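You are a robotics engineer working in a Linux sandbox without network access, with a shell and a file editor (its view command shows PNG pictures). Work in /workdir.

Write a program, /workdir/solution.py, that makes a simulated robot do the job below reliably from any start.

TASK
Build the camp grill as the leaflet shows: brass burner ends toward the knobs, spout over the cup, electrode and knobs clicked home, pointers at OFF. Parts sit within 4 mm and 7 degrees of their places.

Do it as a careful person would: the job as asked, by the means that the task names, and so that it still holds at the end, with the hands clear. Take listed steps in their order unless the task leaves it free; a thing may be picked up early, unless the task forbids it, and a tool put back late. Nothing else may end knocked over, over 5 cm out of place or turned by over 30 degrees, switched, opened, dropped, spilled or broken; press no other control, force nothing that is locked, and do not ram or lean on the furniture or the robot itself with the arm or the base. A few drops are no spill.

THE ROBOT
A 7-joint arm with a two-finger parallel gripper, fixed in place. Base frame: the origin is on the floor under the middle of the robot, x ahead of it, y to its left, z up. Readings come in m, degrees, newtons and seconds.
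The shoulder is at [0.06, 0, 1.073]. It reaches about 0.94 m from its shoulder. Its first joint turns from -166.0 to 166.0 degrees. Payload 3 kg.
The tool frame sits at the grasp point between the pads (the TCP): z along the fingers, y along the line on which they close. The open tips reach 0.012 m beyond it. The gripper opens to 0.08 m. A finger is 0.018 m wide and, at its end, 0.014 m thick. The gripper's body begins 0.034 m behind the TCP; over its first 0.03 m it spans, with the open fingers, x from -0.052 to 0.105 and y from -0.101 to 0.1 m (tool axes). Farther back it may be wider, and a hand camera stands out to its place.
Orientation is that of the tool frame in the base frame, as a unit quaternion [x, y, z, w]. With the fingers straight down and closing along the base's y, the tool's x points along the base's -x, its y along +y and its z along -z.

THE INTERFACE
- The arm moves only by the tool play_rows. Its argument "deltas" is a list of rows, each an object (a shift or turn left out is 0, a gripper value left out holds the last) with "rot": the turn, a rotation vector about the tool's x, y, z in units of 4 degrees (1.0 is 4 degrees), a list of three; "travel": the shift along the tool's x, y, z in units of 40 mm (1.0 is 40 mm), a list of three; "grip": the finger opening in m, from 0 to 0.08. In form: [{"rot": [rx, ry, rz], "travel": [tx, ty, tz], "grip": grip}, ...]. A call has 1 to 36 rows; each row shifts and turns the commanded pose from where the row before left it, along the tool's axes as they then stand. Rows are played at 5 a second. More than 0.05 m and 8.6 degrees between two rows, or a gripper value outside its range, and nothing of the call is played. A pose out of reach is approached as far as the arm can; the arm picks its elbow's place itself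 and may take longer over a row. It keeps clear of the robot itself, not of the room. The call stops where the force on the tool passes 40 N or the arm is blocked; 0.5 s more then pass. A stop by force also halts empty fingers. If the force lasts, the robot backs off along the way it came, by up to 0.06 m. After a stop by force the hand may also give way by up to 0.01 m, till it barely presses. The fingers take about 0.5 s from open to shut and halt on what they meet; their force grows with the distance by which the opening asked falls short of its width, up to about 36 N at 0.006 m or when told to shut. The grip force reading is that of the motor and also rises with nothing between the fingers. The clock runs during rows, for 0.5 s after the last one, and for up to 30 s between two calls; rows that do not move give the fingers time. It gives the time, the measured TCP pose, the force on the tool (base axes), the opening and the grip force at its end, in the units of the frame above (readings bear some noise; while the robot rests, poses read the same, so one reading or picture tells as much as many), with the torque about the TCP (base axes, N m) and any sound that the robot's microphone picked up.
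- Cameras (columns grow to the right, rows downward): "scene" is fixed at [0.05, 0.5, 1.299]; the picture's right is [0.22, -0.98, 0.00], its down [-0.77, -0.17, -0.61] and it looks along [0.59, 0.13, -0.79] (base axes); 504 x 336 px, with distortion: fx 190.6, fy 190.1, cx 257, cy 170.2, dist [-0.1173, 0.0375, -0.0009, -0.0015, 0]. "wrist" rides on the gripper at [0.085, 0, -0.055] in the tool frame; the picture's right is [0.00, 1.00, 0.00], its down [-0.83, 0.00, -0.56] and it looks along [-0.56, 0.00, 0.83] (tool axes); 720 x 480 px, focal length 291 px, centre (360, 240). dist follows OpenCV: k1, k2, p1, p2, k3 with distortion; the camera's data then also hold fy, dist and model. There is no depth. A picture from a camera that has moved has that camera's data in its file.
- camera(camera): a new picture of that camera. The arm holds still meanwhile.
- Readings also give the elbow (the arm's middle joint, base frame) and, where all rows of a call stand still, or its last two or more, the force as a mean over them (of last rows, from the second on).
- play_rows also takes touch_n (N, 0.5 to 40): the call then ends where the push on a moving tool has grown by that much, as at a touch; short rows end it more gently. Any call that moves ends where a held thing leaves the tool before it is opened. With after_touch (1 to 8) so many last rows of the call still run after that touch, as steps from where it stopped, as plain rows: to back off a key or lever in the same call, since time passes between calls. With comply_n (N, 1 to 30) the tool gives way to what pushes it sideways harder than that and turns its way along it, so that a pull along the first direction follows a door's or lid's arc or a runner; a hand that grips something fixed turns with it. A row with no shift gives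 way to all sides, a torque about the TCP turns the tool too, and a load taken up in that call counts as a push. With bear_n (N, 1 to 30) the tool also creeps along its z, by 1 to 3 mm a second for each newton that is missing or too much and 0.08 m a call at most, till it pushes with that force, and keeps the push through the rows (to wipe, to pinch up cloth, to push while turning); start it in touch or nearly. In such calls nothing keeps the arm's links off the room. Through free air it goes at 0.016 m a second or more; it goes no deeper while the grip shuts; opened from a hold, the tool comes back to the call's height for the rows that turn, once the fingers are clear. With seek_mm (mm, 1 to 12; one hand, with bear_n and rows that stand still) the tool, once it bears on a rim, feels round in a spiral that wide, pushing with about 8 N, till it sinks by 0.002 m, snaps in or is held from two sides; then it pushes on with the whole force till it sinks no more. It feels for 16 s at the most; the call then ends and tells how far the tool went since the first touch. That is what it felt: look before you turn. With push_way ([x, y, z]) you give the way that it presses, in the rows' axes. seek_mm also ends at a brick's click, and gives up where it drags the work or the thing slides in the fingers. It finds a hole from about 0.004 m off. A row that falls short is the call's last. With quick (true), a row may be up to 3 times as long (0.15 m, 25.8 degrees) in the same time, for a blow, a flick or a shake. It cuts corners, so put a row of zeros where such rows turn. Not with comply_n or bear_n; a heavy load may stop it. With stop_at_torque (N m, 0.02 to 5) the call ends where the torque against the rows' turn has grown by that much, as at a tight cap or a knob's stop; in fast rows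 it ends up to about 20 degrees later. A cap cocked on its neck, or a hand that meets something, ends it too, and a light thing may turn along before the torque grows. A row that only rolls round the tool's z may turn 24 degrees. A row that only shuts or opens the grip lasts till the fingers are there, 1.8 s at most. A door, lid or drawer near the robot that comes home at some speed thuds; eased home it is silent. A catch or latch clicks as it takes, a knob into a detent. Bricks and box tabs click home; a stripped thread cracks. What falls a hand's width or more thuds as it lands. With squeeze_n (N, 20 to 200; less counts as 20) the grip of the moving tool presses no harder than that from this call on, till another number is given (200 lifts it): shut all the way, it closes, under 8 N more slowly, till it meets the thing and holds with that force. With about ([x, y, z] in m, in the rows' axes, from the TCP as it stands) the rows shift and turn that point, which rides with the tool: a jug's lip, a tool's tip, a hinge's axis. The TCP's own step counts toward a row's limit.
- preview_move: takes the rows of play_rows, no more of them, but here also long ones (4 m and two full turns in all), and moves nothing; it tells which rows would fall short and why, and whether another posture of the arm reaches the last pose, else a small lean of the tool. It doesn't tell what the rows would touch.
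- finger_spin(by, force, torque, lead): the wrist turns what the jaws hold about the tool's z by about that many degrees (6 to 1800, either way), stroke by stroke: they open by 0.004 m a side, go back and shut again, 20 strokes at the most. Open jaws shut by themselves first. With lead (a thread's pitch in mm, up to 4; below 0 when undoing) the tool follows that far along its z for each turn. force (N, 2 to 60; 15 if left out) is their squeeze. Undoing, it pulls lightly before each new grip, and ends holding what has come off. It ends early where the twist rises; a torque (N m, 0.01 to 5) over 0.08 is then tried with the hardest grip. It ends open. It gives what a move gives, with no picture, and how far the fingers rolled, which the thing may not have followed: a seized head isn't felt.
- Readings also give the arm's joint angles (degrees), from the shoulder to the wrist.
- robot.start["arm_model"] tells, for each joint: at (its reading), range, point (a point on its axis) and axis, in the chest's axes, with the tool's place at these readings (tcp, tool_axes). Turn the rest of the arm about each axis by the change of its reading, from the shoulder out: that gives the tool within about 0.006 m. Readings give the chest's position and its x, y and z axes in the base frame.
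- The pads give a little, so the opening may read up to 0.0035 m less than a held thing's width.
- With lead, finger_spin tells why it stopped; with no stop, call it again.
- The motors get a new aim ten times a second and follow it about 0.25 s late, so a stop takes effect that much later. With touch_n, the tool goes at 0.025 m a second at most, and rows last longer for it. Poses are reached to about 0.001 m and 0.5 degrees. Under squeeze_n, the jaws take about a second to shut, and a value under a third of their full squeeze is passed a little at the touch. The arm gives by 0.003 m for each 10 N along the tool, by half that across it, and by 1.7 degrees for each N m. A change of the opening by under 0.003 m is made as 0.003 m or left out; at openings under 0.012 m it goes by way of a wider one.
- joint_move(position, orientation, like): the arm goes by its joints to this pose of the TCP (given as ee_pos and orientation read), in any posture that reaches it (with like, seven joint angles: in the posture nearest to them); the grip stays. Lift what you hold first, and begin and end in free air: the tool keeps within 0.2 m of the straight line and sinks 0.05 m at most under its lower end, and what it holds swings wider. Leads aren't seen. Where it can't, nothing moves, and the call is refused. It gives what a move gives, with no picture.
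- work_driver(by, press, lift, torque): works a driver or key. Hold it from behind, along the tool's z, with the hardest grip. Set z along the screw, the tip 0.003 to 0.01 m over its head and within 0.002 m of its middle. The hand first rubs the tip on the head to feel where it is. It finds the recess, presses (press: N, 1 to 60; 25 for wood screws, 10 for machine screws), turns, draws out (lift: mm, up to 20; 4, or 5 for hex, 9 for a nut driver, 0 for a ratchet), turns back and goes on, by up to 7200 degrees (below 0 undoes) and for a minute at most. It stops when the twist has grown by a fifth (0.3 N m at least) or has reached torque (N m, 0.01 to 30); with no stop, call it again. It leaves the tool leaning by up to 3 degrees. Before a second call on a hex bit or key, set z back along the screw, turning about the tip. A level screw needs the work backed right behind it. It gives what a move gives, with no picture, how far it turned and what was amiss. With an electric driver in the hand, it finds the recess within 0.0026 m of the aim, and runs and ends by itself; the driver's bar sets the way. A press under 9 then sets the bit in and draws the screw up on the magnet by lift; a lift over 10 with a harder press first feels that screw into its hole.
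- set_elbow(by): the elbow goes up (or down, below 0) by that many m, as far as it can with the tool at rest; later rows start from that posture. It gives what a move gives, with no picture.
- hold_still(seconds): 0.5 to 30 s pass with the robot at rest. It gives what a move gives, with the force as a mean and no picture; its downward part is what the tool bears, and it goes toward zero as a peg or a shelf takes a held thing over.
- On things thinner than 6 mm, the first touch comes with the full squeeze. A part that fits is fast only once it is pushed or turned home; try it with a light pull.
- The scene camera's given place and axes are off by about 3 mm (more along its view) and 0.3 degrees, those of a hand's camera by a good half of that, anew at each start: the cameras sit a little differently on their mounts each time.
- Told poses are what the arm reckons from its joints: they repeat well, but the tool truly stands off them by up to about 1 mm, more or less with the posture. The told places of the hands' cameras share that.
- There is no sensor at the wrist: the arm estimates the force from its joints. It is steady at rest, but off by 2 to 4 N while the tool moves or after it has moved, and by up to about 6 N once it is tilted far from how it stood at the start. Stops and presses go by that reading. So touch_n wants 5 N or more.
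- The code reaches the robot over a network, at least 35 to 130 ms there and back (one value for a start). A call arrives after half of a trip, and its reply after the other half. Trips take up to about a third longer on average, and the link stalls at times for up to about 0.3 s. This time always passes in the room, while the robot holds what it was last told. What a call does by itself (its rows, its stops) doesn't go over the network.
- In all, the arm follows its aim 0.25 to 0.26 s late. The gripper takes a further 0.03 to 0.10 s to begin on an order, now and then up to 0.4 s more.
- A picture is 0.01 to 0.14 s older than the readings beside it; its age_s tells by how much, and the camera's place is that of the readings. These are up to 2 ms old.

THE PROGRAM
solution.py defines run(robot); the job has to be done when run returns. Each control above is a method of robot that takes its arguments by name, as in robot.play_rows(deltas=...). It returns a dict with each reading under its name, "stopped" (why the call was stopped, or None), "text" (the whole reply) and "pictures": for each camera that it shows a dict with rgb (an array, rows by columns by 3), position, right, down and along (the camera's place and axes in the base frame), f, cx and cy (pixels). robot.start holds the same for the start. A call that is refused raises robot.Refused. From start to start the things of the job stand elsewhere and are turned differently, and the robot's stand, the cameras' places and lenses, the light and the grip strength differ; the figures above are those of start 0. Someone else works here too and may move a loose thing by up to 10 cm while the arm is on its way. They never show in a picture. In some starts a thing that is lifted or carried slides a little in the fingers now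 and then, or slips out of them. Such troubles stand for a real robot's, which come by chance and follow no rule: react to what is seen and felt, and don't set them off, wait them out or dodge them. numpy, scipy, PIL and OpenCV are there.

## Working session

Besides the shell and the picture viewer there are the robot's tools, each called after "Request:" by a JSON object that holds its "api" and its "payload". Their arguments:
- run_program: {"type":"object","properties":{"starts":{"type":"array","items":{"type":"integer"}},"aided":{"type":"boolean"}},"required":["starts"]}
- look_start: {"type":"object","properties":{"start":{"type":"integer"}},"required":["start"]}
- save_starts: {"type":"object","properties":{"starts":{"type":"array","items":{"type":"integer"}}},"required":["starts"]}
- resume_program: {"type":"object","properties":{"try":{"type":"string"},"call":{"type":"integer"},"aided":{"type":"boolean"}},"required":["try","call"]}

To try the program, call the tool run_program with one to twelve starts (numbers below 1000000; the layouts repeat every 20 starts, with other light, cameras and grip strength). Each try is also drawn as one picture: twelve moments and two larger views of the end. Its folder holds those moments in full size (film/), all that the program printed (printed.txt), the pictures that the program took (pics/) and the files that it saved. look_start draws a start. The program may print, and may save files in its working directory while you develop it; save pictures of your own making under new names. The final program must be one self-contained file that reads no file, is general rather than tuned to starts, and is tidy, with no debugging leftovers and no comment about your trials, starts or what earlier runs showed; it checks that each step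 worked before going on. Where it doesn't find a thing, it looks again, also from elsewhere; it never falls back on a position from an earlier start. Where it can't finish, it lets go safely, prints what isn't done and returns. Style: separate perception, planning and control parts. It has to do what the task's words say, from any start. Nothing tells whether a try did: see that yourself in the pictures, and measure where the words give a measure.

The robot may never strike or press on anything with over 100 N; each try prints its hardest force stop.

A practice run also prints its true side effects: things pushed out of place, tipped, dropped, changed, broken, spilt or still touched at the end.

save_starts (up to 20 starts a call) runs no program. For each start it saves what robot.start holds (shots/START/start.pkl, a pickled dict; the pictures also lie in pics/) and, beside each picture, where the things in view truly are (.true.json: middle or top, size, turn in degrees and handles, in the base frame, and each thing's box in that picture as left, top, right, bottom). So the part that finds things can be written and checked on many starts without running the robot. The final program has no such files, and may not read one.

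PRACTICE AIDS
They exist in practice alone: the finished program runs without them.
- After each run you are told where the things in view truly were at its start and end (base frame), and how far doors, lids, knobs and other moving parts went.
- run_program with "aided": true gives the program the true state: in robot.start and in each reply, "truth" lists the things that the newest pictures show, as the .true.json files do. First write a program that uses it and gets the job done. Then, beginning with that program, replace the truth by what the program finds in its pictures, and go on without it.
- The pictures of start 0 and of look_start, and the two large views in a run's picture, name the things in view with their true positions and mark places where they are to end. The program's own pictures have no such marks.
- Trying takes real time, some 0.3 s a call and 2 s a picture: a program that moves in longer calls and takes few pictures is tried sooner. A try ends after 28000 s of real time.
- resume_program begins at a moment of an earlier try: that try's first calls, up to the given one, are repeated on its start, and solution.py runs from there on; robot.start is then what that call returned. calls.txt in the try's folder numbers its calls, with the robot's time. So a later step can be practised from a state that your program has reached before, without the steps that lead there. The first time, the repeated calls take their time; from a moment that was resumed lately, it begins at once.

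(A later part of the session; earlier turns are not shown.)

Request:
{"api": "run_program", "payload": {"starts": [227,231,236,237,238,239,240,241,242,243,244,245], "aided": true}}

```text
start 227: the program ran to its end; ended at 936 s after 574 calls; force stops 0; side effects: none; picture: runs/052_start227/film.png
truly, at the start (base frame, m): camp grill firebox middle [0.556, 0.34, 0.781], turned -46.0 degrees; burner tube middle [0.692, 0.027, 0.752], turned -45.0 degrees; flame shield middle [0.771, 0.106, 0.753], turned -45.0 degrees; burner tube middle [0.728, 0.063, 0.752], turned -45.0 degrees; flame shield middle [0.82, 0.155, 0.753], turned -45.0 degrees; long wind guard middle [0.429, 0.677, 0.778], turned -45.0 degrees; short wind guard middle [0.871, 0.235, 0.778], turned -45.0 degrees; short wind guard middle [0.873, 0.18, 0.778], turned -45.0 degrees; small grease cup middle [0.295, 0.419, 0.762], turned -45.0 degrees; small cooking plate middle [0.337, 0.584, 0.759], turned -45.0 degrees; camp grill knob middle [0.168, 0.559, 0.758], turned 82.0 degrees; camp grill knob middle [0.211, 0.518, 0.758], turned 48.0 degrees; burner tray middle [0.785, 0.12, 0.751], turned -45.0 degrees
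truly, at the end (base frame, m): camp grill firebox middle [0.556, 0.34, 0.781], turned -46.0 degrees; flame shield middle [0.517, 0.342, 0.801], turned -46.0 degrees; long wind guard middle [0.622, 0.439, 0.834], turned -46.0 degrees; short wind guard middle [0.639, 0.279, 0.834], turned 44.0 degrees; short wind guard middle [0.463, 0.465, 0.834], turned 44.0 degrees; small grease cup middle [0.465, 0.29, 0.787], turned -47.0 degrees; small cooking plate middle [0.545, 0.366, 0.829], turned -47.0 degrees; camp grill knob middle [0.697, 0.284, 0.816], turned -46.0 degrees; camp grill knob middle [0.632, 0.221, 0.816], turned -47.0 degrees; camp grill leaflet middle [0.789, 0.564, 0.873], turned -38.0 degrees; burner tray middle [0.784, 0.12, 0.751], turned -45.0 degrees; camp grill plate tray middle [0.328, 0.576, 0.751], turned -45.0 degrees
electrode down | grill is built

start 231: the program ran to its end; ended at 939 s after 621 calls; force stops 0; side effects: none; picture: runs/052_start231/film.png
truly, at the start (base frame, m): camp grill firebox middle [0.405, 0.276, 0.781], turned -45.0 degrees; burner tube middle [0.55, -0.044, 0.752], turned -45.0 degrees; flame shield middle [0.629, 0.035, 0.753], turned -45.0 degrees; burner tube middle [0.586, -0.008, 0.752], turned -45.0 degrees; flame shield middle [0.679, 0.085, 0.753], turned -45.0 degrees; long wind guard middle [0.288, 0.606, 0.778], turned -45.0 degrees; short wind guard middle [0.73, 0.164, 0.778], turned -45.0 degrees; short wind guard middle [0.732, 0.109, 0.778], turned -45.0 degrees; small grease cup middle [0.154, 0.349, 0.762], turned -45.0 degrees; small cooking plate middle [0.195, 0.513, 0.759], turned -45.0 degrees; camp grill knob middle [0.021, 0.481, 0.758], turned -45.0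 degrees; camp grill knob middle [0.067, 0.436, 0.758], turned -45.0 degrees; white spark electrode middle [0.106, 0.419, 0.75], turned -34.0 degrees; camp grill leaflet middle [0.682, 0.436, 0.873], turned -52.0 degrees
truly, at the end (base frame, m): camp grill firebox middle [0.404, 0.276, 0.781], turned -45.0 degrees; long wind guard middle [0.468, 0.376, 0.834], turned -45.0 degrees; short wind guard middle [0.489, 0.217, 0.834], turned -135.0 degrees; short wind guard middle [0.308, 0.398, 0.834], turned 45.0 degrees; small grease cup middle [0.314, 0.225, 0.787], turned -46.0 degrees; small cooking plate middle [0.392, 0.302, 0.829], turned -45.0 degrees; camp grill knob middle [0.546, 0.222, 0.816], turned -45.0 degrees; camp grill knob middle [0.482, 0.159, 0.816], turned -45.0 degrees; camp grill leaflet middle [0.682, 0.436, 0.873], turned -52.0 degrees; camp grill plate tray middle [0.187, 0.505, 0.751], turned -45.0 degrees; burner tray middle [0.643, 0.049, 0.751], turned -45.0 degrees
knob down | electrode down | grill is built

start 236: the program ran to its end; ended at 928 s after 580 calls; force stops 0; side effects: none; picture: runs/052_start236/film.png
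truly, at the start (base frame, m): camp grill firebox middle [0.34, 0.337, 0.781], turned -46.0 degrees; burner tube middle [0.479, 0.027, 0.752], turned -45.0 degrees; flame shield middle [0.559, 0.106, 0.753], turned -45.0 degrees; burner tube middle [0.515, 0.063, 0.752], turned -45.0 degrees; flame shield middle [0.608, 0.155, 0.753], turned -45.0 degrees; long wind guard middle [0.217, 0.677, 0.778], turned -45.0 degrees; short wind guard middle [0.659, 0.235, 0.778], turned -45.0 degrees; short wind guard middle [0.661, 0.18, 0.778], turned -45.0 degrees; small grease cup middle [0.083, 0.419, 0.762], turned -45.0 degrees; small cooking plate middle [0.125, 0.584, 0.759], turned -45.0 degrees; camp grill knob middle [-0.049, 0.552, 0.758], turned -45.0 degrees; camp grill knob middle [-0.004, 0.506, 0.758], turned -45.0 degrees; white spark electrode middle [0.052, 0.488, 0.75], turned -5.0 degrees; burner tray middle [0.573, 0.12, 0.751], turned -45.0 degrees
truly, at the end (base frame, m): camp grill firebox middle [0.34, 0.337, 0.781], turned -46.0 degrees; long wind guard middle [0.404, 0.438, 0.834], turned -46.0 degrees; short wind guard middle [0.423, 0.277, 0.834], turned 44.0 degrees; short wind guard middle [0.244, 0.459, 0.834], turned 44.0 degrees; small grease cup middle [0.249, 0.286, 0.787], turned -46.0 degrees; small cooking plate middle [0.328, 0.364, 0.829], turned -46.0 degrees; camp grill knob middle [0.481, 0.282, 0.816], turned -45.0 degrees; camp grill knob middle [0.417, 0.219, 0.816], turned -46.0 degrees; camp grill leaflet middle [0.631, 0.511, 0.873], turned -47.0 degrees; burner tray middle [0.572, 0.119, 0.751], turned -45.0 degrees; camp grill plate tray middle [0.116, 0.576, 0.751], turned -45.0 degrees
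electrode down | grill is built

start 237: the program ran to its end; ended at 872 s after 541 calls; force stops 0; side effects: none; picture: runs/052_start237/film.png
truly, at the start (base frame, m): camp grill firebox middle [0.337, 0.35, 0.781], turned -45.0 degrees; burner tube middle [0.479, 0.027, 0.752], turned -45.0 degrees; flame shield middle [0.559, 0.106, 0.753], turned -45.0 degrees; burner tube middle [0.515, 0.063, 0.752], turned -45.0 degrees; flame shield middle [0.608, 0.156, 0.753], turned -45.0 degrees; long wind guard middle [0.217, 0.677, 0.778], turned -45.0 degrees; short wind guard middle [0.659, 0.235, 0.778], turned -45.0 degrees; short wind guard middle [0.661, 0.18, 0.778], turned -45.0 degrees; small grease cup middle [0.083, 0.419, 0.762], turned -45.0 degrees; small cooking plate middle [0.124, 0.584, 0.759], turned -45.0 degrees; camp grill knob middle [-0.054, 0.566, 0.758], turned 100.0 degrees; camp grill knob middle [0.013, 0.508, 0.758], turned -24.0 degrees; white spark electrode middle [0.035, 0.467, 0.768], turned -45.0 degrees; camp grill plate tray middle [0.117, 0.576, 0.751], turned -45.0 degrees
truly, at the end (base frame, m): camp grill firebox middle [0.337, 0.35, 0.781], turned -45.0 degrees; long wind guard middle [0.4, 0.451, 0.834], turned -45.0 degrees; short wind guard middle [0.421, 0.291, 0.834], turned 45.0 degrees; short wind guard middle [0.24, 0.472, 0.834], turned 45.0 degrees; small grease cup middle [0.248, 0.298, 0.787], turned -45.0 degrees; small cooking plate middle [0.326, 0.376, 0.829], turned -45.0 degrees; camp grill knob middle [0.48, 0.297, 0.816], turned -45.0 degrees; camp grill knob middle [0.416, 0.234, 0.816], turned -45.0 degrees; camp grill leaflet middle [0.578, 0.552, 0.873],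 turned -43.0 degrees; camp grill plate tray middle [0.117, 0.576, 0.751], turned -45.0 degrees; burner tray middle [0.572, 0.12, 0.751], turned -45.0 degrees
grill is built

start 238: the program ran to its end; ended at 1478 s after 879 calls; force stops 0; side effects: none; picture: runs/052_start238/film.png
truly, at the start (base frame, m): camp grill firebox middle [0.453, 0.272, 0.781], turned -142.0 degrees; burner tube middle [0.585, -0.008, 0.752], turned -45.0 degrees; flame shield middle [0.665, 0.071, 0.753], turned -45.0 degrees; burner tube middle [0.622, 0.028, 0.752], turned -45.0 degrees; flame shield middle [0.714, 0.12, 0.753], turned -45.0 degrees; long wind guard middle [0.323, 0.641, 0.778], turned -45.0 degrees; short wind guard middle [0.765, 0.199, 0.778], turned -45.0 degrees; short wind guard middle [0.767, 0.145, 0.778], turned -45.0 degrees; small grease cup middle [0.189, 0.384, 0.762], turned -45.0 degrees; small cooking plate middle [0.231, 0.549, 0.759], turned -45.0 degrees; camp grill knob middle [0.057, 0.516, 0.758], turned -45.0 degrees; camp grill knob middle [0.102, 0.471, 0.758], turned -45.0 degrees; white spark electrode middle [0.141, 0.432, 0.768], turned -45.0 degrees; burner tray middle [0.679, 0.085, 0.751], turned -45.0 degrees
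truly, at the end (base frame, m): camp grill firebox middle [0.453, 0.271, 0.781], turned -142.0 degrees; long wind guard middle [0.545, 0.196, 0.834], turned -142.0 degrees; short wind guard middle [0.587, 0.351, 0.834], turned -52.0 degrees; short wind guard middle [0.385, 0.195, 0.834], turned -52.0 degrees; small grease cup middle [0.413, 0.368, 0.787], turned -142.0 degrees; small cooking plate middle [0.481, 0.28, 0.829], turned -142.0 degrees; camp grill knob middle [0.383, 0.137, 0.816], turned -142.0 degrees; camp grill knob middle [0.328, 0.208, 0.816], turned -143.0 degrees; burner tray middle [0.678, 0.085, 0.751], turned -45.0 degrees; camp grill leaflet middle [0.713, 0.521, 0.873], turned -55.0 degrees; camp grill plate tray middle [0.223, 0.541, 0.751], turned -45.0 degrees
long  did not go in | a part slipped from fingers | long  down | long  did not go in | long  amiss | long  down | grill is built

start 239: the program ran to its end; ended at 737 s after 459 calls; force stops 0; side effects: none; picture: runs/052_start239/film.png
truly, at the start (base frame, m): camp grill firebox middle [0.311, 0.38, 0.781], turned -46.0 degrees; burner tube middle [0.444, 0.062, 0.752], turned -45.0 degrees; flame shield middle [0.523, 0.141, 0.753], turned -45.0 degrees; burner tube middle [0.48, 0.098, 0.752], turned -45.0 degrees; flame shield middle [0.573, 0.191, 0.753], turned -45.0 degrees; long wind guard middle [0.182, 0.712, 0.778], turned -45.0 degrees; short wind guard middle [0.624, 0.27, 0.778], turned -45.0 degrees; short wind guard middle [0.626, 0.216, 0.778], turned -45.0 degrees; small grease cup middle [0.047, 0.455, 0.762], turned -45.0 degrees; small cooking plate middle [0.089, 0.619, 0.759], turned -45.0 degrees; camp grill knob middle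 [-0.085, 0.587, 0.758], turned -45.0 degrees; camp grill knob middle [-0.039, 0.542, 0.758], turned -45.0 degrees; white spark electrode middle [0.018, 0.516, 0.75], turned 92.0 degrees; camp grill plate tray middle [0.081, 0.612, 0.751], turned -45.0 degrees
truly, at the end (base frame, m): camp grill firebox middle [0.311, 0.38, 0.781], turned -46.0 degrees; flame shield middle [0.339, 0.443, 0.801], turned -46.0 degrees; flame shield middle [0.273, 0.381, 0.801], turned -46.0 degrees; long wind guard middle [0.182, 0.712, 0.778], turned -45.0 degrees; short wind guard middle [0.624, 0.27, 0.778], turned -45.0 degrees; short wind guard middle [0.626, 0.215, 0.778], turned -45.0 degrees; small grease cup middle [0.074, 0.47, 0.762], turned -46.0 degrees; small cooking plate middle [0.089, 0.619, 0.759], turned -45.0 degrees; camp grill knob middle [-0.085, 0.587, 0.758], turned -45.0 degrees; camp grill knob middle [-0.039, 0.542, 0.758], turned -45.0 degrees; white spark electrode middle [0.305, 0.412, 0.784], turned 154.0 degrees; camp grill plate tray middle [0.081, 0.612, 0.751], turned -45.0 degrees
electrode amiss | electrode down | grease cup did not come between fingers | grease cup did not come between fingers | grease cup amiss | grease cup amiss | grease cup amiss | not done: grease cup, knob, cooking plate, long , short

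start 240: the program ran to its end; ended at 1043 s after 657 calls; force stops 0; side effects: none; picture: runs/052_start240/film.png
truly, at the start (base frame, m): camp grill firebox middle [0.476, 0.411, 0.781], turned -140.0 degrees; burner tube middle [0.621, 0.098, 0.752], turned -45.0 degrees; flame shield middle [0.7, 0.177, 0.753], turned -45.0 degrees; burner tube middle [0.657, 0.134, 0.752], turned -45.0 degrees; flame shield middle [0.75, 0.226, 0.753], turned -45.0 degrees; long wind guard middle [0.359, 0.747, 0.778], turned -45.0 degrees; short wind guard middle [0.8, 0.305, 0.778], turned -45.0 degrees; short wind guard middle [0.803, 0.251, 0.778], turned -45.0 degrees; small grease cup middle [0.224, 0.49, 0.762], turned -45.0 degrees; small cooking plate middle [0.266, 0.655, 0.759], turned -45.0 degrees; camp grill knob middle [0.092, 0.622, 0.758], turned -45.0 degrees; camp grill knob middle [0.137, 0.577, 0.758], turned -45.0 degrees; white spark electrode middle [0.16, 0.538, 0.75], turned 22.0 degrees
truly, at the end (base frame, m): camp grill firebox middle [0.476, 0.411, 0.781], turned -140.0 degrees; long wind guard middle [0.571, 0.34, 0.834], turned -140.0 degrees; short wind guard middle [0.605, 0.498, 0.834], turned -50.0 degrees; short wind guard middle [0.41, 0.332, 0.834], turned -50.0 degrees; small grease cup middle [0.431, 0.505, 0.787], turned -140.0 degrees; small cooking plate middle [0.502, 0.421, 0.829], turned -140.0 degrees; camp grill knob middle [0.412, 0.273, 0.816], turned -139.0 degrees; camp grill knob middle [0.353, 0.342, 0.816], turned -139.0 degrees; camp grill leaflet middle [0.672, 0.665, 0.873], turned -39.0 degrees; camp grill plate tray middle [0.258, 0.647, 0.751], turned -45.0 degrees; burner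 tray middle [0.714, 0.191, 0.751], turned -45.0 degrees
knob down | electrode down | electrode down | grill is built

start 241: the program ran to its end; ended at 929 s after 582 calls; force stops 0; side effects: none; picture: runs/052_start241/film.png
truly, at the start (base frame, m): camp grill firebox middle [0.445, 0.368, 0.781], turned -47.0 degrees; burner tube middle [0.585, 0.062, 0.752], turned -45.0 degrees; flame shield middle [0.665, 0.141, 0.753], turned -45.0 degrees; burner tube middle [0.622, 0.098, 0.752], turned -45.0 degrees; flame shield middle [0.714, 0.191, 0.753], turned -45.0 degrees; long wind guard middle [0.323, 0.712, 0.778], turned -45.0 degrees; short wind guard middle [0.765, 0.27, 0.778], turned -45.0 degrees; short wind guard middle [0.767, 0.216, 0.778], turned -45.0 degrees; small grease cup middle [0.189, 0.455, 0.762], turned -45.0 degrees; small cooking plate middle [0.231, 0.619, 0.759], turned -45.0 degrees; camp grill knob middle [0.057, 0.587, 0.758], turned -45.0 degrees; camp grill knob middle [0.105, 0.56, 0.758], turned -39.0 degrees; white spark electrode middle [0.147, 0.521, 0.75], turned -145.0 degrees; burner tray middle [0.679, 0.156, 0.751], turned -45.0 degrees
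truly, at the end (base frame, m): camp grill firebox middle [0.445, 0.368, 0.781], turned -47.0 degrees; long wind guard middle [0.511, 0.467, 0.834], turned -47.0 degrees; short wind guard middle [0.527, 0.307, 0.834], turned 44.0 degrees; short wind guard middle [0.352, 0.494, 0.834], turned 43.0 degrees; small grease cup middle [0.353, 0.319, 0.787], turned -47.0 degrees; small cooking plate middle [0.434, 0.395, 0.829], turned -47.0 degrees; camp grill knob middle [0.585, 0.311, 0.816], turned -47.0 degrees; camp grill knob middle [0.52, 0.249, 0.816], turned -47.0 degrees; camp grill leaflet middle [0.76, 0.533, 0.873], turned -37.0 degrees; burner tray middle [0.679, 0.156, 0.751], turned -45.0 degrees; camp grill plate tray middle [0.222, 0.611, 0.751], turned -45.0 degrees
electrode down | grill is built

start 242: the program ran to its end; ended at 1021 s after 621 calls; force stops 0; side effects: none; picture: runs/052_start242/film.png
truly, at the start (base frame, m): camp grill firebox middle [0.364, 0.297, 0.781], turned -43.0 degrees; burner tube middle [0.515, -0.008, 0.752], turned -45.0 degrees; flame shield middle [0.594, 0.071, 0.753], turned -45.0 degrees; burner tube middle [0.551, 0.028, 0.752], turned -45.0 degrees; flame shield middle [0.643, 0.12, 0.753], turned -45.0 degrees; long wind guard middle [0.248, 0.644, 0.778], turned -44.0 degrees; short wind guard middle [0.694, 0.199, 0.778], turned -45.0 degrees; short wind guard middle [0.697, 0.145, 0.778], turned -45.0 degrees; small grease cup middle [0.118, 0.385, 0.762], turned -44.0 degrees; small cooking plate middle [0.063, 0.624, 0.761], turned -46.0 degrees; camp grill knob middle [-0.016, 0.515, 0.758], turned -44.0 degrees; camp grill knob middle [0.029, 0.471, 0.758], turned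 -44.0 degrees; white spark electrode middle [0.064, 0.412, 0.75], turned -147.0 degrees; camp grill leaflet middle [0.627, 0.523, 0.873], turned -50.0 degrees; burner tray middle [0.608, 0.085, 0.751], turned -45.0 degrees
truly, at the end (base frame, m): camp grill firebox middle [0.364, 0.297, 0.781], turned -43.0 degrees; long wind guard middle [0.424, 0.4, 0.834], turned -43.0 degrees; short wind guard middle [0.45, 0.242, 0.834], turned -133.0 degrees; short wind guard middle [0.263, 0.416, 0.834], turned 47.0 degrees; small grease cup middle [0.276, 0.242, 0.787], turned -43.0 degrees; small cooking plate middle [0.351, 0.323, 0.829], turned -43.0 degrees; camp grill knob middle [0.508, 0.249, 0.816], turned -43.0 degrees; camp grill knob middle [0.446, 0.183, 0.816], turned -43.0 degrees; camp grill leaflet middle [0.627, 0.523, 0.873], turned -50.0 degrees; burner tray middle [0.607, 0.084, 0.751], turned -45.0 degrees; camp grill plate tray middle [0.149, 0.543, 0.751], turned -44.0 degrees
electrode down | electrode down | grill is built

start 243: the program ran to its end; ended at 869 s after 537 calls; force stops 0; side effects: none; picture: runs/052_start243/film.png
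truly, at the start (base frame, m): camp grill firebox middle [0.456, 0.449, 0.781], turned 139.0 degrees; burner tube middle [0.586, 0.133, 0.752], turned -45.0 degrees; flame shield middle [0.665, 0.212, 0.753], turned -45.0 degrees; burner tube middle [0.622, 0.169, 0.752], turned -45.0 degrees; flame shield middle [0.714, 0.261, 0.753], turned -45.0 degrees; long wind guard middle [0.323, 0.783, 0.778], turned -45.0 degrees; short wind guard middle [0.765, 0.341, 0.778], turned -45.0 degrees; short wind guard middle [0.767, 0.286, 0.778], turned -45.0 degrees; small grease cup middle [0.189, 0.525, 0.762], turned -45.0 degrees; small cooking plate middle [0.231, 0.69, 0.759], turned -45.0 degrees; camp grill knob middle [0.057, 0.658, 0.758], turned -45.0 degrees; camp grill knob middle [0.102, 0.612, 0.758], turned -45.0 degrees; white spark electrode middle [0.141, 0.573, 0.768], turned -45.0 degrees; camp grill plate tray middle [0.223, 0.682, 0.751], turned -45.0 degrees
truly, at the end (base frame, m): camp grill firebox middle [0.456, 0.449, 0.781], turned 138.0 degrees; long wind guard middle [0.399, 0.345, 0.834], turned -42.0 degrees; short wind guard middle [0.56, 0.333, 0.834], turned 48.0 degrees; short wind guard middle [0.369, 0.503, 0.834], turned 49.0 degrees; small grease cup middle [0.542, 0.507, 0.787], turned -42.0 degrees; small cooking plate middle [0.47, 0.424, 0.829], turned 139.0 degrees; camp grill knob middle [0.37, 0.561, 0.816], turned 138.0 degrees; camp grill knob middle [0.311, 0.494, 0.816], turned 138.0 degrees; camp grill leaflet middle [0.744, 0.607, 0.873], turned -37.0 degrees; burner tray middle [0.679, 0.226, 0.751], turned -45.0 degrees; camp grill plate tray middle [0.223, 0.682, 0.751], turned -45.0 degrees
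grill is built

start 244: the program ran to its end; ended at 987 s after 622 calls; force stops 0; side effects: none; picture: runs/052_start244/film.png
truly, at the start (base frame, m): camp grill firebox middle [0.402, 0.337, 0.781], turned -45.0 degrees; burner tube middle [0.55, 0.027, 0.752], turned -45.0 degrees; flame shield middle [0.629, 0.106, 0.753], turned -45.0 degrees; burner tube middle [0.586, 0.063, 0.752], turned -45.0 degrees; flame shield middle [0.679, 0.156, 0.753], turned -45.0 degrees; long wind guard middle [0.288, 0.677, 0.778], turned -45.0 degrees; short wind guard middle [0.73, 0.235, 0.778], turned -45.0 degrees; short wind guard middle [0.732, 0.18, 0.778], turned -45.0 degrees; small grease cup middle [0.211, 0.456, 0.762], turned 20.0 degrees; small cooking plate middle [0.145, 0.65, 0.76], turned 133.0 degrees; camp grill knob middle [0.037, 0.551, 0.758], turned -28.0 degrees; camp grill knob middle [0.066, 0.506, 0.758], turned -45.0 degrees; white spark electrode middle [0.097, 0.481, 0.75], turned -56.0 degrees; burner tray middle [0.643, 0.12, 0.751], turned -45.0 degrees
truly, at the end (base frame, m): camp grill firebox middle [0.402, 0.337, 0.781], turned -45.0 degrees; long wind guard middle [0.464, 0.439, 0.834], turned -45.0 degrees; short wind guard middle [0.487, 0.279, 0.834], turned 45.0 degrees; short wind guard middle [0.304, 0.458, 0.834], turned 45.0 degrees; small grease cup middle [0.312, 0.284, 0.787], turned -45.0 degrees; small cooking plate middle [0.389, 0.363, 0.829], turned -44.0 degrees; camp grill knob middle [0.481, 0.221, 0.816], turned -45.0 degrees; camp grill knob middle [0.544, 0.285, 0.816], turned -44.0 degrees; camp grill leaflet middle [0.623, 0.587, 0.873], turned -35.0 degrees; camp grill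 plate tray middle [0.188, 0.577, 0.751], turned -45.0 degrees; burner tray middle [0.643, 0.12, 0.751], turned -45.0 degrees
electrode down | electrode down | grill is built

start 245: the program ran to its end; ended at 1017 s after 635 calls; force stops 0; side effects: none; picture: runs/052_start245/film.png
truly, at the start (base frame, m): camp grill firebox middle [0.421, 0.35, 0.781], turned -45.0 degrees; burner tube middle [0.55, 0.027, 0.752], turned -45.0 degrees; flame shield middle [0.629, 0.106, 0.753], turned -45.0 degrees; burner tube middle [0.586, 0.063, 0.752], turned -45.0 degrees; flame shield middle [0.679, 0.156, 0.753], turned -45.0 degrees; long wind guard middle [0.288, 0.677, 0.778], turned -45.0 degrees; short wind guard middle [0.73, 0.235, 0.778], turned -45.0 degrees; short wind guard middle [0.732, 0.18, 0.778], turned -45.0 degrees; small grease cup middle [0.153, 0.419, 0.762], turned -45.0 degrees; small cooking plate middle [0.195, 0.584, 0.759], turned -45.0 degrees; camp grill knob middle [0.021, 0.552, 0.758], turned -45.0 degrees; camp grill knob middle [0.066, 0.506, 0.758], turned -45.0 degrees; white spark electrode middle [0.117, 0.486, 0.751], turned 70.0 degrees; camp grill plate tray middle [0.187, 0.576, 0.751], turned -45.0 degrees
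truly, at the end (base frame, m): camp grill firebox middle [0.421, 0.35, 0.781], turned -45.0 degrees; long wind guard middle [0.483, 0.452, 0.834], turned -45.0 degrees; short wind guard middle [0.505, 0.291, 0.834], turned 45.0 degrees; short wind guard middle [0.324, 0.472, 0.834], turned 45.0 degrees; small grease cup middle [0.33, 0.298, 0.787], turned -45.0 degrees; small cooking plate middle [0.408, 0.376, 0.829], turned -45.0 degrees; camp grill knob middle [0.563, 0.297, 0.816], turned -45.0 degrees; camp grill knob middle [0.499, 0.233, 0.816], turned -45.0 degrees; camp grill leaflet middle [0.642, 0.58, 0.873], turned -59.0 degrees; burner tray middle [0.643, 0.12, 0.751], turned -45.0 degrees; camp grill plate tray middle [0.188, 0.576, 0.751], turned -45.0 degrees
electrode down | electrode down | grill is built
```

```bash
cd /workdir; ls runs | tail -14; wc -l runs/052_start239/trace.txt; grep -n -i "cup" runs/052_start239/trace.txt | cut -c1-260 | head -90
```

```text
051_start235
052_start227
052_start231
052_start236
052_start237
052_start238
052_start239
052_start240
052_start241
052_start242
052_start243
052_start244
052_start245
x51_227
245 runs/052_start239/trace.txt
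14:[75|v17] refit grease cup 0.72 [-0.8 -0.5  0.1 -0.   0.   0.8] z744.1
20:[83|v19] refit grease cup 0.84 [ 0.7  0.1 -0.1 -0.  -0.  -0.6] z744.0
162:[326|v59] plan grease cup ('0.4 o69.2 w55.2', array([ 0.,  0., 31.]), 'h45', 'p0', None, ('firebox', 0, 0))
164:[331|v60] refit grease cup 0.38 [-11.1   8.9   0.   -0.    0.   -0.2] z744.0
165:[331|v60] plan grease cup ('0.4 o69.2 w55.2', array([ 0.,  0., 31.]), 'h45', 'p0', None, ('firebox', 0, 0))
166:[336|v61] refit grease cup 0.46 [-0.1  0.1  0.3 -0.   0.  -0.1] z744.3
167:[336|v61] plan grease cup ('0.4 o69.2 w55.2', array([ 0.,  0., 31.]), 'h45', 'p0', None, ('firebox', 0, 0))
170:[343|v61] >> the grease cup did not come between the fingers
171:[343|v61] RECOVER the grease cup did not come between the fingers None [ 48.7 440.5 774.9] None
178:[362|v64] refit grease cup 0.40 [ 0.4  0.  -0.1  0.   0.  -0.3] z744.2
183:[362|v64] plan grease cup ('0.5 o69.2 w55.2', array([ 0.,  0., 31.]), 'h44', 'p10', None, ('firebox', 0, 0))
185:[367|v65] refit grease cup 0.61 [-2.1  0.1 -0.   0.  -0.   0.6] z744.2
186:[367|v65] plan grease cup ('0.5 o69.2 w55.2', array([ 0.,  0., 31.]), 'h45', 'p10', None, ('firebox', 0, 0))
188:[372|v66] refit grease cup 0.53 [-0.2 -0.1 -0.3  0.   0.  -0.2] z743.9
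189:[372|v66] plan grease cup ('0.5 o69.2 w55.2', array([ 0.,  0., 31.]), 'h45', 'p10', None, ('firebox', 0, 0))
192:[379|v66] >> the grease cup did not come between the fingers
193:[379|v66] RECOVER the grease cup did not come between the fingers None [ 51.  438.6 775.5] None
200:[398|v69] refit grease cup 0.41 [ 0.8 -0.2  0.1  0.  -0.  -0.4] z744.1
205:[398|v69] plan grease cup ('0.7 o69.2 w55.2', array([ 0.,  0., 31.]), 'h-136', 'p0', None, ('firebox', 0, 0))
207:[403|v70] refit grease cup 0.34 [0. 0. 0. 0. 0. 0.] z744.1
208:[403|v70] >> the grease cup is not where it should be
209:[403|v70] RECOVER the grease cup is not where it should be None [ 49.6 439.3 874.9] None
216:[422|v73] refit grease cup 0.39 [ 0.3  0.2  0.   0.   0.  -0.1] z744.1
221:[422|v73] plan grease cup ('0.7 o69.2 w55.2', array([ 0.,  0., 31.]), 'h-136', 'p0', None, ('firebox', 0, 0))
223:[427|v74] refit grease cup 0.40 [-0.3 -0.6 -0.1  0.  -0.   0.4] z744.0
224:[427|v74] plan grease cup ('0.7 o69.2 w55.2', array([ 0.,  0., 31.]), 'h-135', 'p0', None, ('firebox', 0, 0))
226:[432|v75] refit grease cup 0.36 [0. 0. 0. 0. 0. 0.] z744.0
227:[432|v75] >> the grease cup is not where it should be
228:[432|v75] RECOVER the grease cup is not where it should be None [ 50.3 439.7 810.5] None
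235:[451|v78] refit grease cup 0.41 [ 0.6  0.4  0.2 -0.   0.  -0.2] z744.2
240:[451|v78] plan grease cup ('0.7 o69.2 w55.2', array([ 0.,  0., 31.]), 'h-135', 'p0', None, ('firebox', 0, 0))
242:[456|v79] refit grease cup 0.37 [0. 0. 0. 0. 0. 0.] z744.2
243:[456|v79] >> the grease cup is not where it should be
244:[459|v79] >> not done: grease cup, knob, cooking plate, long wind guard, short wind guard
```

```bash
cd /workdir; cat runs/052_start239/printed.txt | cut -c1-240 | head -60; wc -l src/*
```

```text
electrode amiss | electrode down | grease cup did not come between fingers | grease cup did not come between fingers | grease cup amiss | grease cup amiss | grease cup amiss | not done: grease cup, knob, cooking plate, long , short 
    17 src/00_head.py
   219 src/10_geometry.py
   246 src/20_models.py
   209 src/25_kinds.py
    67 src/27_relief.py
   231 src/30_fit.py
   260 src/35_search.py
   253 src/40_world.py
    72 src/50_kinematics.py
   459 src/60_planner.py
    97 src/70_arm.py
   204 src/75_scout.py
   205 src/80_hands.py
   119 src/90_job.py
  2658 total
```

```bash
cd /workdir; sed -n 158,200p runs/052_start239/trace.txt | cut -c1-220; cat src/40_world.py
```

```text
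[326|v59] refit firebox 0.78 [ 0.  -0.2  0.1  0.   0.   0. ] z740.2
[326|v59] refit flame shield 0.89 [-0.5  0.2 -0.3 -0.  -0.  -0.1] z792.1
[326|v59] >> flame shield in place
[326|v59] seat flame shield [ 0.1  0.2 -0. ]
[326|v59] plan grease cup ('0.4 o69.2 w55.2', array([ 0.,  0., 31.]), 'h45', 'p0', None, ('firebox', 0, 0))
[329|v59] q [ 62   6  29 146  -6  28  51]
[331|v60] refit grease cup 0.38 [-11.1   8.9   0.   -0.    0.   -0.2] z744.0
[331|v60] plan grease cup ('0.4 o69.2 w55.2', array([ 0.,  0., 31.]), 'h45', 'p0', None, ('firebox', 0, 0))
[336|v61] refit grease cup 0.46 [-0.1  0.1  0.3 -0.   0.  -0.1] z744.3
[336|v61] plan grease cup ('0.4 o69.2 w55.2', array([ 0.,  0., 31.]), 'h45', 'p0', None, ('firebox', 0, 0))
[339|v61] sink 6 err [0.5 0.1 5.5] [ 0.5 -0.2 -0.2] F [ 0.7 -0.1  0.3] None
[341|v61] sink 0 err [-0.5 -0.2  0.4] [-0.  -0.1 -0.2] F [ 1.3 -0.1  1.1] None
[343|v61] >> the grease cup did not come between the fingers
[343|v61] RECOVER the grease cup did not come between the fingers None [ 48.7 440.5 774.9] None
[349|v61] q [ 55   8  37 136  -6  50   5]
[354|v62] q [ 53   2  34 144  16  40  56]
[360|v63] q [ 54   2  42 144 -19  40 -55]
[362|v64] refit firebox 0.82 [ 0.1  0.4 -0.   0.  -0.   0. ] z740.1
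[362|v64] refit plate tray 0.75 [-0.2 -0.1 -0.2 -0.   0.  -0. ] z740.1
[362|v64] refit cooking plate 0.85 [-0.2 -0.2 -0.2 -0.   0.  -0. ] z743.7
[362|v64] refit grease cup 0.40 [ 0.4  0.  -0.1  0.   0.  -0.3] z744.2
[362|v64] refit knob 0.77 [-0.1 -0.2  0.   0.  -0.  -0.4] z744.2
[362|v64] refit knob 0.78 [-0.2 -0.3 -0.4 -0.  -0.  -1.3] z743.9
[362|v64] refit electrode 0.95 [ 0.5 -0.1 -0.  -0.  -0.  -0. ] z762.5
[362|v64] refit flame shield 0.91 [ 0.5 -0.5 -0.3  0.   0.   0. ] z791.8
[362|v64] plan grease cup ('0.5 o69.2 w55.2', array([ 0.,  0., 31.]), 'h44', 'p10', None, ('firebox', 0, 0))
[365|v64] q [ 54   7  35 144   4  38  41]
[367|v65] refit grease cup 0.61 [-2.1  0.1 -0.   0.  -0.   0.6] z744.2
[367|v65] plan grease cup ('0.5 o69.2 w55.2', array([ 0.,  0., 31.]), 'h45', 'p10', None, ('firebox', 0, 0))
[370|v65] q [ 60  18  28 144  -3  28  44]
[372|v66] refit grease cup 0.53 [-0.2 -0.1 -0.3  0.   0.  -0.2] z743.9
[372|v66] plan grease cup ('0.5 o69.2 w55.2', array([ 0.,  0., 31.]), 'h45', 'p10', None, ('firebox', 0, 0))
[375|v66] sink 6 err [0.1 0.8 6.5] [0.2 0.1 0. ] F [0.9 0.  1. ] None
[377|v66] sink 0 err [ 0.3 -0.7  0.7] [-0.  -0.2  0. ] F [0.1 0.3 0.6] None
[379|v66] >> the grease cup did not come between the fingers
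[379|v66] RECOVER the grease cup did not come between the fingers None [ 51.  438.6 775.5] None
[385|v66] q [ 55   8  36 136  -6  50   4]
[390|v67] q [ 53   2  33 144  16  40  57]
[396|v68] q [ 54   2  42 144 -20  41 -54]
[398|v69] refit firebox 0.79 [-0.1  0.2  0.1  0.   0.   0. ] z740.3
[398|v69] refit plate tray 0.76 [ 0.1  0.2  0.1  0.   0.  -0. ] z740.2
[398|v69] refit cooking plate 0.86 [ 0.1  0.1  0.1 -0.   0.   0. ] z743.9
[398|v69] refit grease cup 0.41 [ 0.8 -0.2  0.1  0.  -0.  -0.4] z744.1
# ----------------------------------------------------------------------------
# Perception: what stands where
# ----------------------------------------------------------------------------

SURELY_FOUND, FOUND, STILL_THERE, WORTH_A_LOOK = 0.58, 0.45, 0.38, 0.22
HELD_FAST, WRENCHED = (0.3, 0.2, 0.4, 0.15, 0.15, 0.2), (0.4, 0.3, 1.0, 0.3, 1.0, 0.3)
SLID, PIVOTED = (0.05, 0.2, 2.0, 0.15, 0.05, 0.2), (0.05, 0.2, 0.1, 0.15, 2.0, 0.2)
UNMOVED, ASKEW = (0.3, 0.3, 0.1, 0.02, 0.02, 0.05), (5, 5, 3, 3, 3, 4)
ROUND_ABOUT = np.vstack([ring_points(np.zeros(3), UP, radius, count)[0] for radius, count in ((7, 6), (14, 10))])
WORK_AREA = (400.0, 380.0), 620.0
CLIPS = [(tray, guard, shift(x, y, TRAY_FLOOR)) for tray, guard, length
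         in ((PLATE_TRAY, LONG_GUARD, 190), (BURNER_TRAY, SHORT_GUARD, 130)) for x, y in GUARD_CLIPS[length]]
PACKED_IN = {PLATE: PLATE_TRAY, CUP: PLATE_TRAY, KNOB: PLATE_TRAY, ELECTRODE: PLATE_TRAY,
             SHIELD: BURNER_TRAY, BURNER: BURNER_TRAY}


def as_handed_over(kind):
    """A tray with the wind guards in its clips."""
    shape = Shape(4)
    shape.attach(kind.shape, frame(), True)
    for tray, guard, clip in CLIPS:
        if tray is kind:
            shape.attach(guard.shape, clip, True)
    return replace(kind, shape=shape)


@dataclass(eq=False)
class Thing:
    kind: Kind
    pose: np.ndarray
    seat: int = None            # the number of the kind's seat, once it is in place
    support: float = 0.0
    troubles: int = 0           # how often it was found amiss or could not be gripped
    missed: tuple = ()          # the grips that have failed since it was last held

    @property
    def middle(self):
        return apply(self.pose, self.kind.shape.middle)


class World:
    """The things on the table, as last seen."""

    def __init__(self):
        self.things = []
        self.filled = set()     # the seats that parts have been put in: (kind, number)

    def all(self, kind):
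        return [thing for thing in self.things if thing.kind is kind]

    def one(self, kind):
        return next(iter(self.all(kind)), None)

    def loose(self, kind):
        return [thing for thing in self.all(kind) if thing.seat is None]

    def free_seats(self, kind):
        return [seat for seat in range(len(kind.seats)) if all(thing.seat != seat for thing in self.all(kind))]

    def others(self, *left_out):
        return [(thing.kind.shape, thing.pose) for thing in self.things if thing not in left_out]

    def seat_pose(self, kind, seat):
        return self.one(FIREBOX).pose @ kind.seats[seat]

    def seated_in(self, thing):
        return [part for part in self.things if part.seat is not None and thing.kind is FIREBOX]

    def base_of(self, thing):
        return thing if thing.seat is None else self.one(FIREBOX)

    def lying_on(self, thing):
        """The loose parts whose middles are over the firebox, a tray or the plate."""
        if thing.kind is not FIREBOX and not thing.kind.floor:
            return []
        low, high = thing.kind.shape.hull.min(0), thing.kind.shape.hull.max(0) + (0, 0, 100)
        middles = {part: apply(inverse(thing.pose), part.middle) for part in self.things
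                   if part.kind.grips and part.seat is None and part is not thing}
        return [part for part, middle in middles.items() if ((middle > low) & (middle < high)).all()]

    def place(self, thing, pose):
        """Notes a thing's new pose; the parts in it go along, and those on it if it has truly moved."""
        for part in self.seated_in(thing) + self.lying_on(thing) * int(gap(pose, thing.pose)[0] > 2.5):
            part.pose = pose @ inverse(thing.pose) @ part.pose
        thing.pose = pose

    def scene(self, thing, marked=(PLATE,)):
        """The thing's shape, and what else there is. The firebox or a tray is one body with the parts in it."""
        is_tray = thing.kind in (PLATE_TRAY, BURNER_TRAY)
        parts, shape = self.lying_on(thing) if is_tray else self.seated_in(thing), Shape(4)
        for part in [thing, *parts]:
            with_marks = part is thing or is_tray or part.kind in marked
            shape.attach(part.kind.shape, inverse(thing.pose) @ part.pose, with_marks)
        return shape, self.others(thing, *parts)

    def refit(self, thing, views, reach=8, jams=()):
        """Fits a thing anew near where it was last seen, or jammed there in these ways; tells whether it is there."""
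        def fitted(guess, slack, doubt, reach=reach):
            pose = fit_pose(views, shape, guess, slack, (reach, (reach + 3) / 2, 3, 2, 2), others)
            return support(views, shape, pose, others, 0.75) - doubt, pose

        (shape, others), is_part = self.scene(thing), bool(thing.kind.grips)
        guesses = [(thing.pose, 0.0), *((thing.pose @ jam, 0.02) for jam in jams)]
        if thing.kind.reversal is not None and thing.seat is None:
            guesses.append((thing.pose @ thing.kind.reversal, 0.02))
        slacks = [(STANDING, 0.0), (ASKEW, 0.12)] if is_part else [(UNMOVED, 0.0), (STANDING, 0.06)]
        found = [fitted(guess, slack, doubt + handicap) for guess, handicap in guesses for slack, doubt in slacks]
        if is_part:
            found.append(fitted(thing.pose, STANDING, -0.01, 2.5))
        if max(quality for quality, _ in found) < SURELY_FOUND and reach > 4:
            found += [fitted(shift(*offset) @ thing.pose, STANDING, 0.1) for offset in ROUND_ABOUT]
            found += [fitted(raised(thing.pose, height), ASKEW, 0.12) for height in (-12, -6, 6, 12) if is_part]
        thing.support, pose = max(found, key=lambda entry: entry[0])
        if thing.support > STILL_THERE:
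            if thing.kind.long and (thing.seat is None or gap(pose, thing.pose)[0] > 3):
                pose = by_its_ends(views, shape, pose, others)
            self.place(thing, by_its_spout(views, pose, others) if thing.kind is PLATE else pose)
            if len(views) > 1 and any(part.kind is PLATE for part in self.seated_in(thing)):
                self._fit_under_plate(thing, views)
        return thing.support > STILL_THERE

    def refresh(self, thing, views):
        """Takes out a small error in a thing's pose, if the views show enough of it."""
        if self.in_view(thing, views):
            self.refit(thing, views, 4)

    def _fit_under_plate(self, firebox, views):
        """The plate has play on its posts; views from several sides tell where the firebox itself is."""
        (shape, others), plate = self.scene(firebox, ()), self.one(PLATE)
        poses = [fit_pose(views, shape, firebox.pose @ shift(x, y), UNMOVED, (3, 2, 2), others, anchor=firebox.pose)
                 for x, y in grid_of((0, -2, 2), (0, -2, 2))]
        plate_pose = plate.pose
        self.place(firebox, max(poses, key=lambda pose: edge_support(views, shape, pose, others)[0]
                                - 0.02 * gap(pose, firebox.pose)[0]))
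        plate.pose = plate_pose

    def add(self, kind, found, needed=FOUND):
        """Notes the finds that are good enough. One in a seat counts as seated, unless it has yet to click home."""
        for quality, pose in found:
            if quality > needed and len(self.all(kind)) < kind.count:
                if not any(overlap(kind.shape, thing.pose, pose) for thing in self.all(kind)):
                    seats = [seat for seat in self.free_seats(kind) if self.sits_well(Thing(kind, pose, seat), 2)
                             and (not kind.push or (kind, seat) in self.filled)]
                    self.things.append(Thing(kind, pose, *seats[:1]))

    def find_furnishings(self, views):
        """Finds the firebox, the leaflet and the two trays."""
        overview = Overview(views, *WORK_AREA, 4.0)
        for kind in (FIREBOX, LEAFLET):
            if not self.all(kind):
                self.add(kind, candidates(overview, kind, [shift(z=TABLE_TOP)], self.others(), 4))
        kinds = [kind for kind in (PLATE_TRAY, BURNER_TRAY) if not self.all(kind)]
        options = [candidates(overview, as_handed_over(kind), [shift(z=TABLE_TOP)], self.others(), 4) for kind in kinds]
        choices = [choice for choice in product(*options)
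                   if len(choice) < 2 or not overlap(PLATE_TRAY.shape, choice[0][1], choice[1][1])]
        best = max(choices, key=lambda choice: sum(quality for quality, _ in choice), default=())
        for kind, (quality, pose) in zip(kinds, best):
            self.add(kind, [(quality + 0.1, pose)])

    def settle(self, thing, views):
        """Fits a tray or the leaflet closely, before anything has been taken from it."""
        shape, others = as_handed_over(thing.kind).shape, self.others(thing)
        poses = [fit_pose(views, shape, thing.pose @ shift(x, y), RESTING, (3, 2, 2), others)
                 for x, y in grid_of((0, -3, 3), (0, -3, 3))]
        thing.pose = max(poses, key=lambda pose: edge_support(views, shape, pose, others)[0])

    def clips(self, kind):
        return [self.one(tray).pose @ clip for tray, guard, clip in CLIPS if guard is kind and self.all(tray)]

    def find_parts(self, views, needed=FOUND):
        """Looks for the parts that are missing, in and round the trays they are packed in."""
        for kind in self.missing():
            self.add(kind, ranked(views, kind, self.clips(kind), self.others()), needed)
        overviews = {tray: Overview(views, self.one(tray).pose[:3, 3], 300, 2.0)
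                     for tray in (PLATE_TRAY, BURNER_TRAY) if self.all(tray)}
        for kind, tray in PACKED_IN.items():
            if tray in overviews and len(self.all(kind)) < kind.count:
                rests = [raised(rest, TABLE_TOP + TRAY_FLOOR) for rest in kind.packed]
                self.add(kind, candidates(overviews[tray], kind, rests, self.others()), needed)

    def missing(self):
        return [kind for kind in ORDER if len(self.all(kind)) < kind.count]

    def in_view(self, thing, views):
        shape, others = self.scene(thing)
        return edge_support(views, shape, thing.pose, others)[1] > min(len(shape.points) / 2, 150)

    def is_gone(self, thing, view):
        """Whether the view shows the thing's place, but bears the thing out far less than its last fit did."""
        shape, others = self.scene(thing)
        return self.in_view(thing, [view]) and support([view], shape, thing.pose, others, 0.75) < 0.6 * thing.support

    def find_moved(self, thing, views):
        """Looks for the firebox, a tray or the leaflet round where it stood; tells whether it was found."""
        shape, others = self.scene(thing)
        found = candidates(Overview(views, thing.pose[:3, 3], 360, 3.0), replace(thing.kind, shape=shape),
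                           [shift(z=TABLE_TOP)], others if thing.kind is FIREBOX else [])
        found = [pose for quality, pose in found if gap(pose, thing.pose)[0] < 160 and quality > STILL_THERE]
        if found:
            turned = thing.kind.floor and gap(found[0], thing.pose)[1] > 90
            self.place(thing, found[0] @ turn(z=180 * bool(turned)))
        return bool(found)

    def strays(self, kind, views, centre, half_width, number, guesses=()):
        """Where a part may be that has fallen any way up on whatever is near: (support, pose), likeliest first."""
        def borne(finds):
            return distinct(shape, [find for find in finds if relief.room(find[1], skin, 4)[0, 0] < 12])

        shape, others, relief = kind.shape, self.others(), Relief(self.others(*self.all(LEAFLET)), 0)
        views = [unexplained(view, others) for view in views]
        skin, size = shape.skin(6), np.ptp(shape.hull, axis=0).max()
        overview = Overview(views, centre, half_width + size / 2, 4.0 if size > 100 else 2.5)
        found = [entry for rest in kind.falls for entry in overview.fallen_poses(
            shape, rest, 360, relief, size > 100, 3 * number)]
        guesses = [*guesses, *self.clips(kind),
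                   *(self.one(FIREBOX).pose @ pose for pose in (*kind.seats, *kind.stands)),
                   *(pose for _, pose in sorted(found, key=merit, reverse=True)[:120])]
        finds = borne(weighed(views, shape, guess, others) for guess in guesses
                      if np.abs(apply(guess, shape.middle)[:2] - centre[:2]).max() < half_width)
        finds = borne(make_out(views, shape, pose, others) for _, pose in finds[:number])
        return [(support(views, shape, pose, others, 0.6) * min(1.0, evidence / 60), unrolled(kind, pose))
                for evidence, pose in finds]

    def as_noted(self, thing, views, jams=()):
        return self.refit(thing, views, jams=jams) and self.sits_well(thing)

    def sits_well(self, thing, within=3.5):
        """Whether a part that was seated is still near enough to its seat."""
        if thing.seat is None:
            return True
        shape, seat = thing.kind.shape, self.seat_pose(thing.kind, thing.seat)
        angle = min(gap(thing.pose, pose)[1] for pose in turned_alike(thing.kind, seat, 2))
        return np.linalg.norm(thing.middle - apply(seat, shape.middle)) < within and angle < 6


def find_in_hand(view, shape, expected):
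    """How well the picture bears out a held thing, and its pose in the tool frame.

    It may have slid down or pivoted; one picture tells these apart only if each is tried by itself first.
    """
    def fitted(x, z, angle, slack, doubt):
        guess = pivot @ shift(x, 0, z) @ turn(y=angle) @ inverse(pivot) @ view.tool @ expected
        pose = fit_pose([view], shape, guess, slack, (4, 4, 3, 2, 2), pivot=pivot)
        return support([view], shape, pose, colourless=0.75) - doubt, inverse(view.tool) @ pose

    pivot = view.tool @ turn(y=np.degrees(np.arctan2(-view.tool[2, 0], -view.tool[2, 2])))
    found = [fitted(0, 0, 0, HELD_FAST, 0.0), *(fitted(0, z, 0, SLID, 0.07) for z in (-4, -2, 1, 2.5, 4, 6, 8, 10, 12)),
             *(fitted(0, 0, angle, PIVOTED, 0.1) for angle in (-12, -8, -5, -2.5, 2.5, 5, 8, 12))]
    if max(found, key=merit)[0] < 0.65:
        found += [fitted(x, z, angle, WRENCHED, 0.15 + abs(x) / 100)
                  for x, z, angle in grid_of((0, -2.5, 2.5, -5, 5, -8, 8), (-3, 0, 3, 6), (-12, -6, 0, 6, 12))]
        found += [fitted(0, 0, angle * side, WRENCHED, 0.15) for angle in range(16, 60, 5) for side in SIDES]
    return max(found, key=merit)
```

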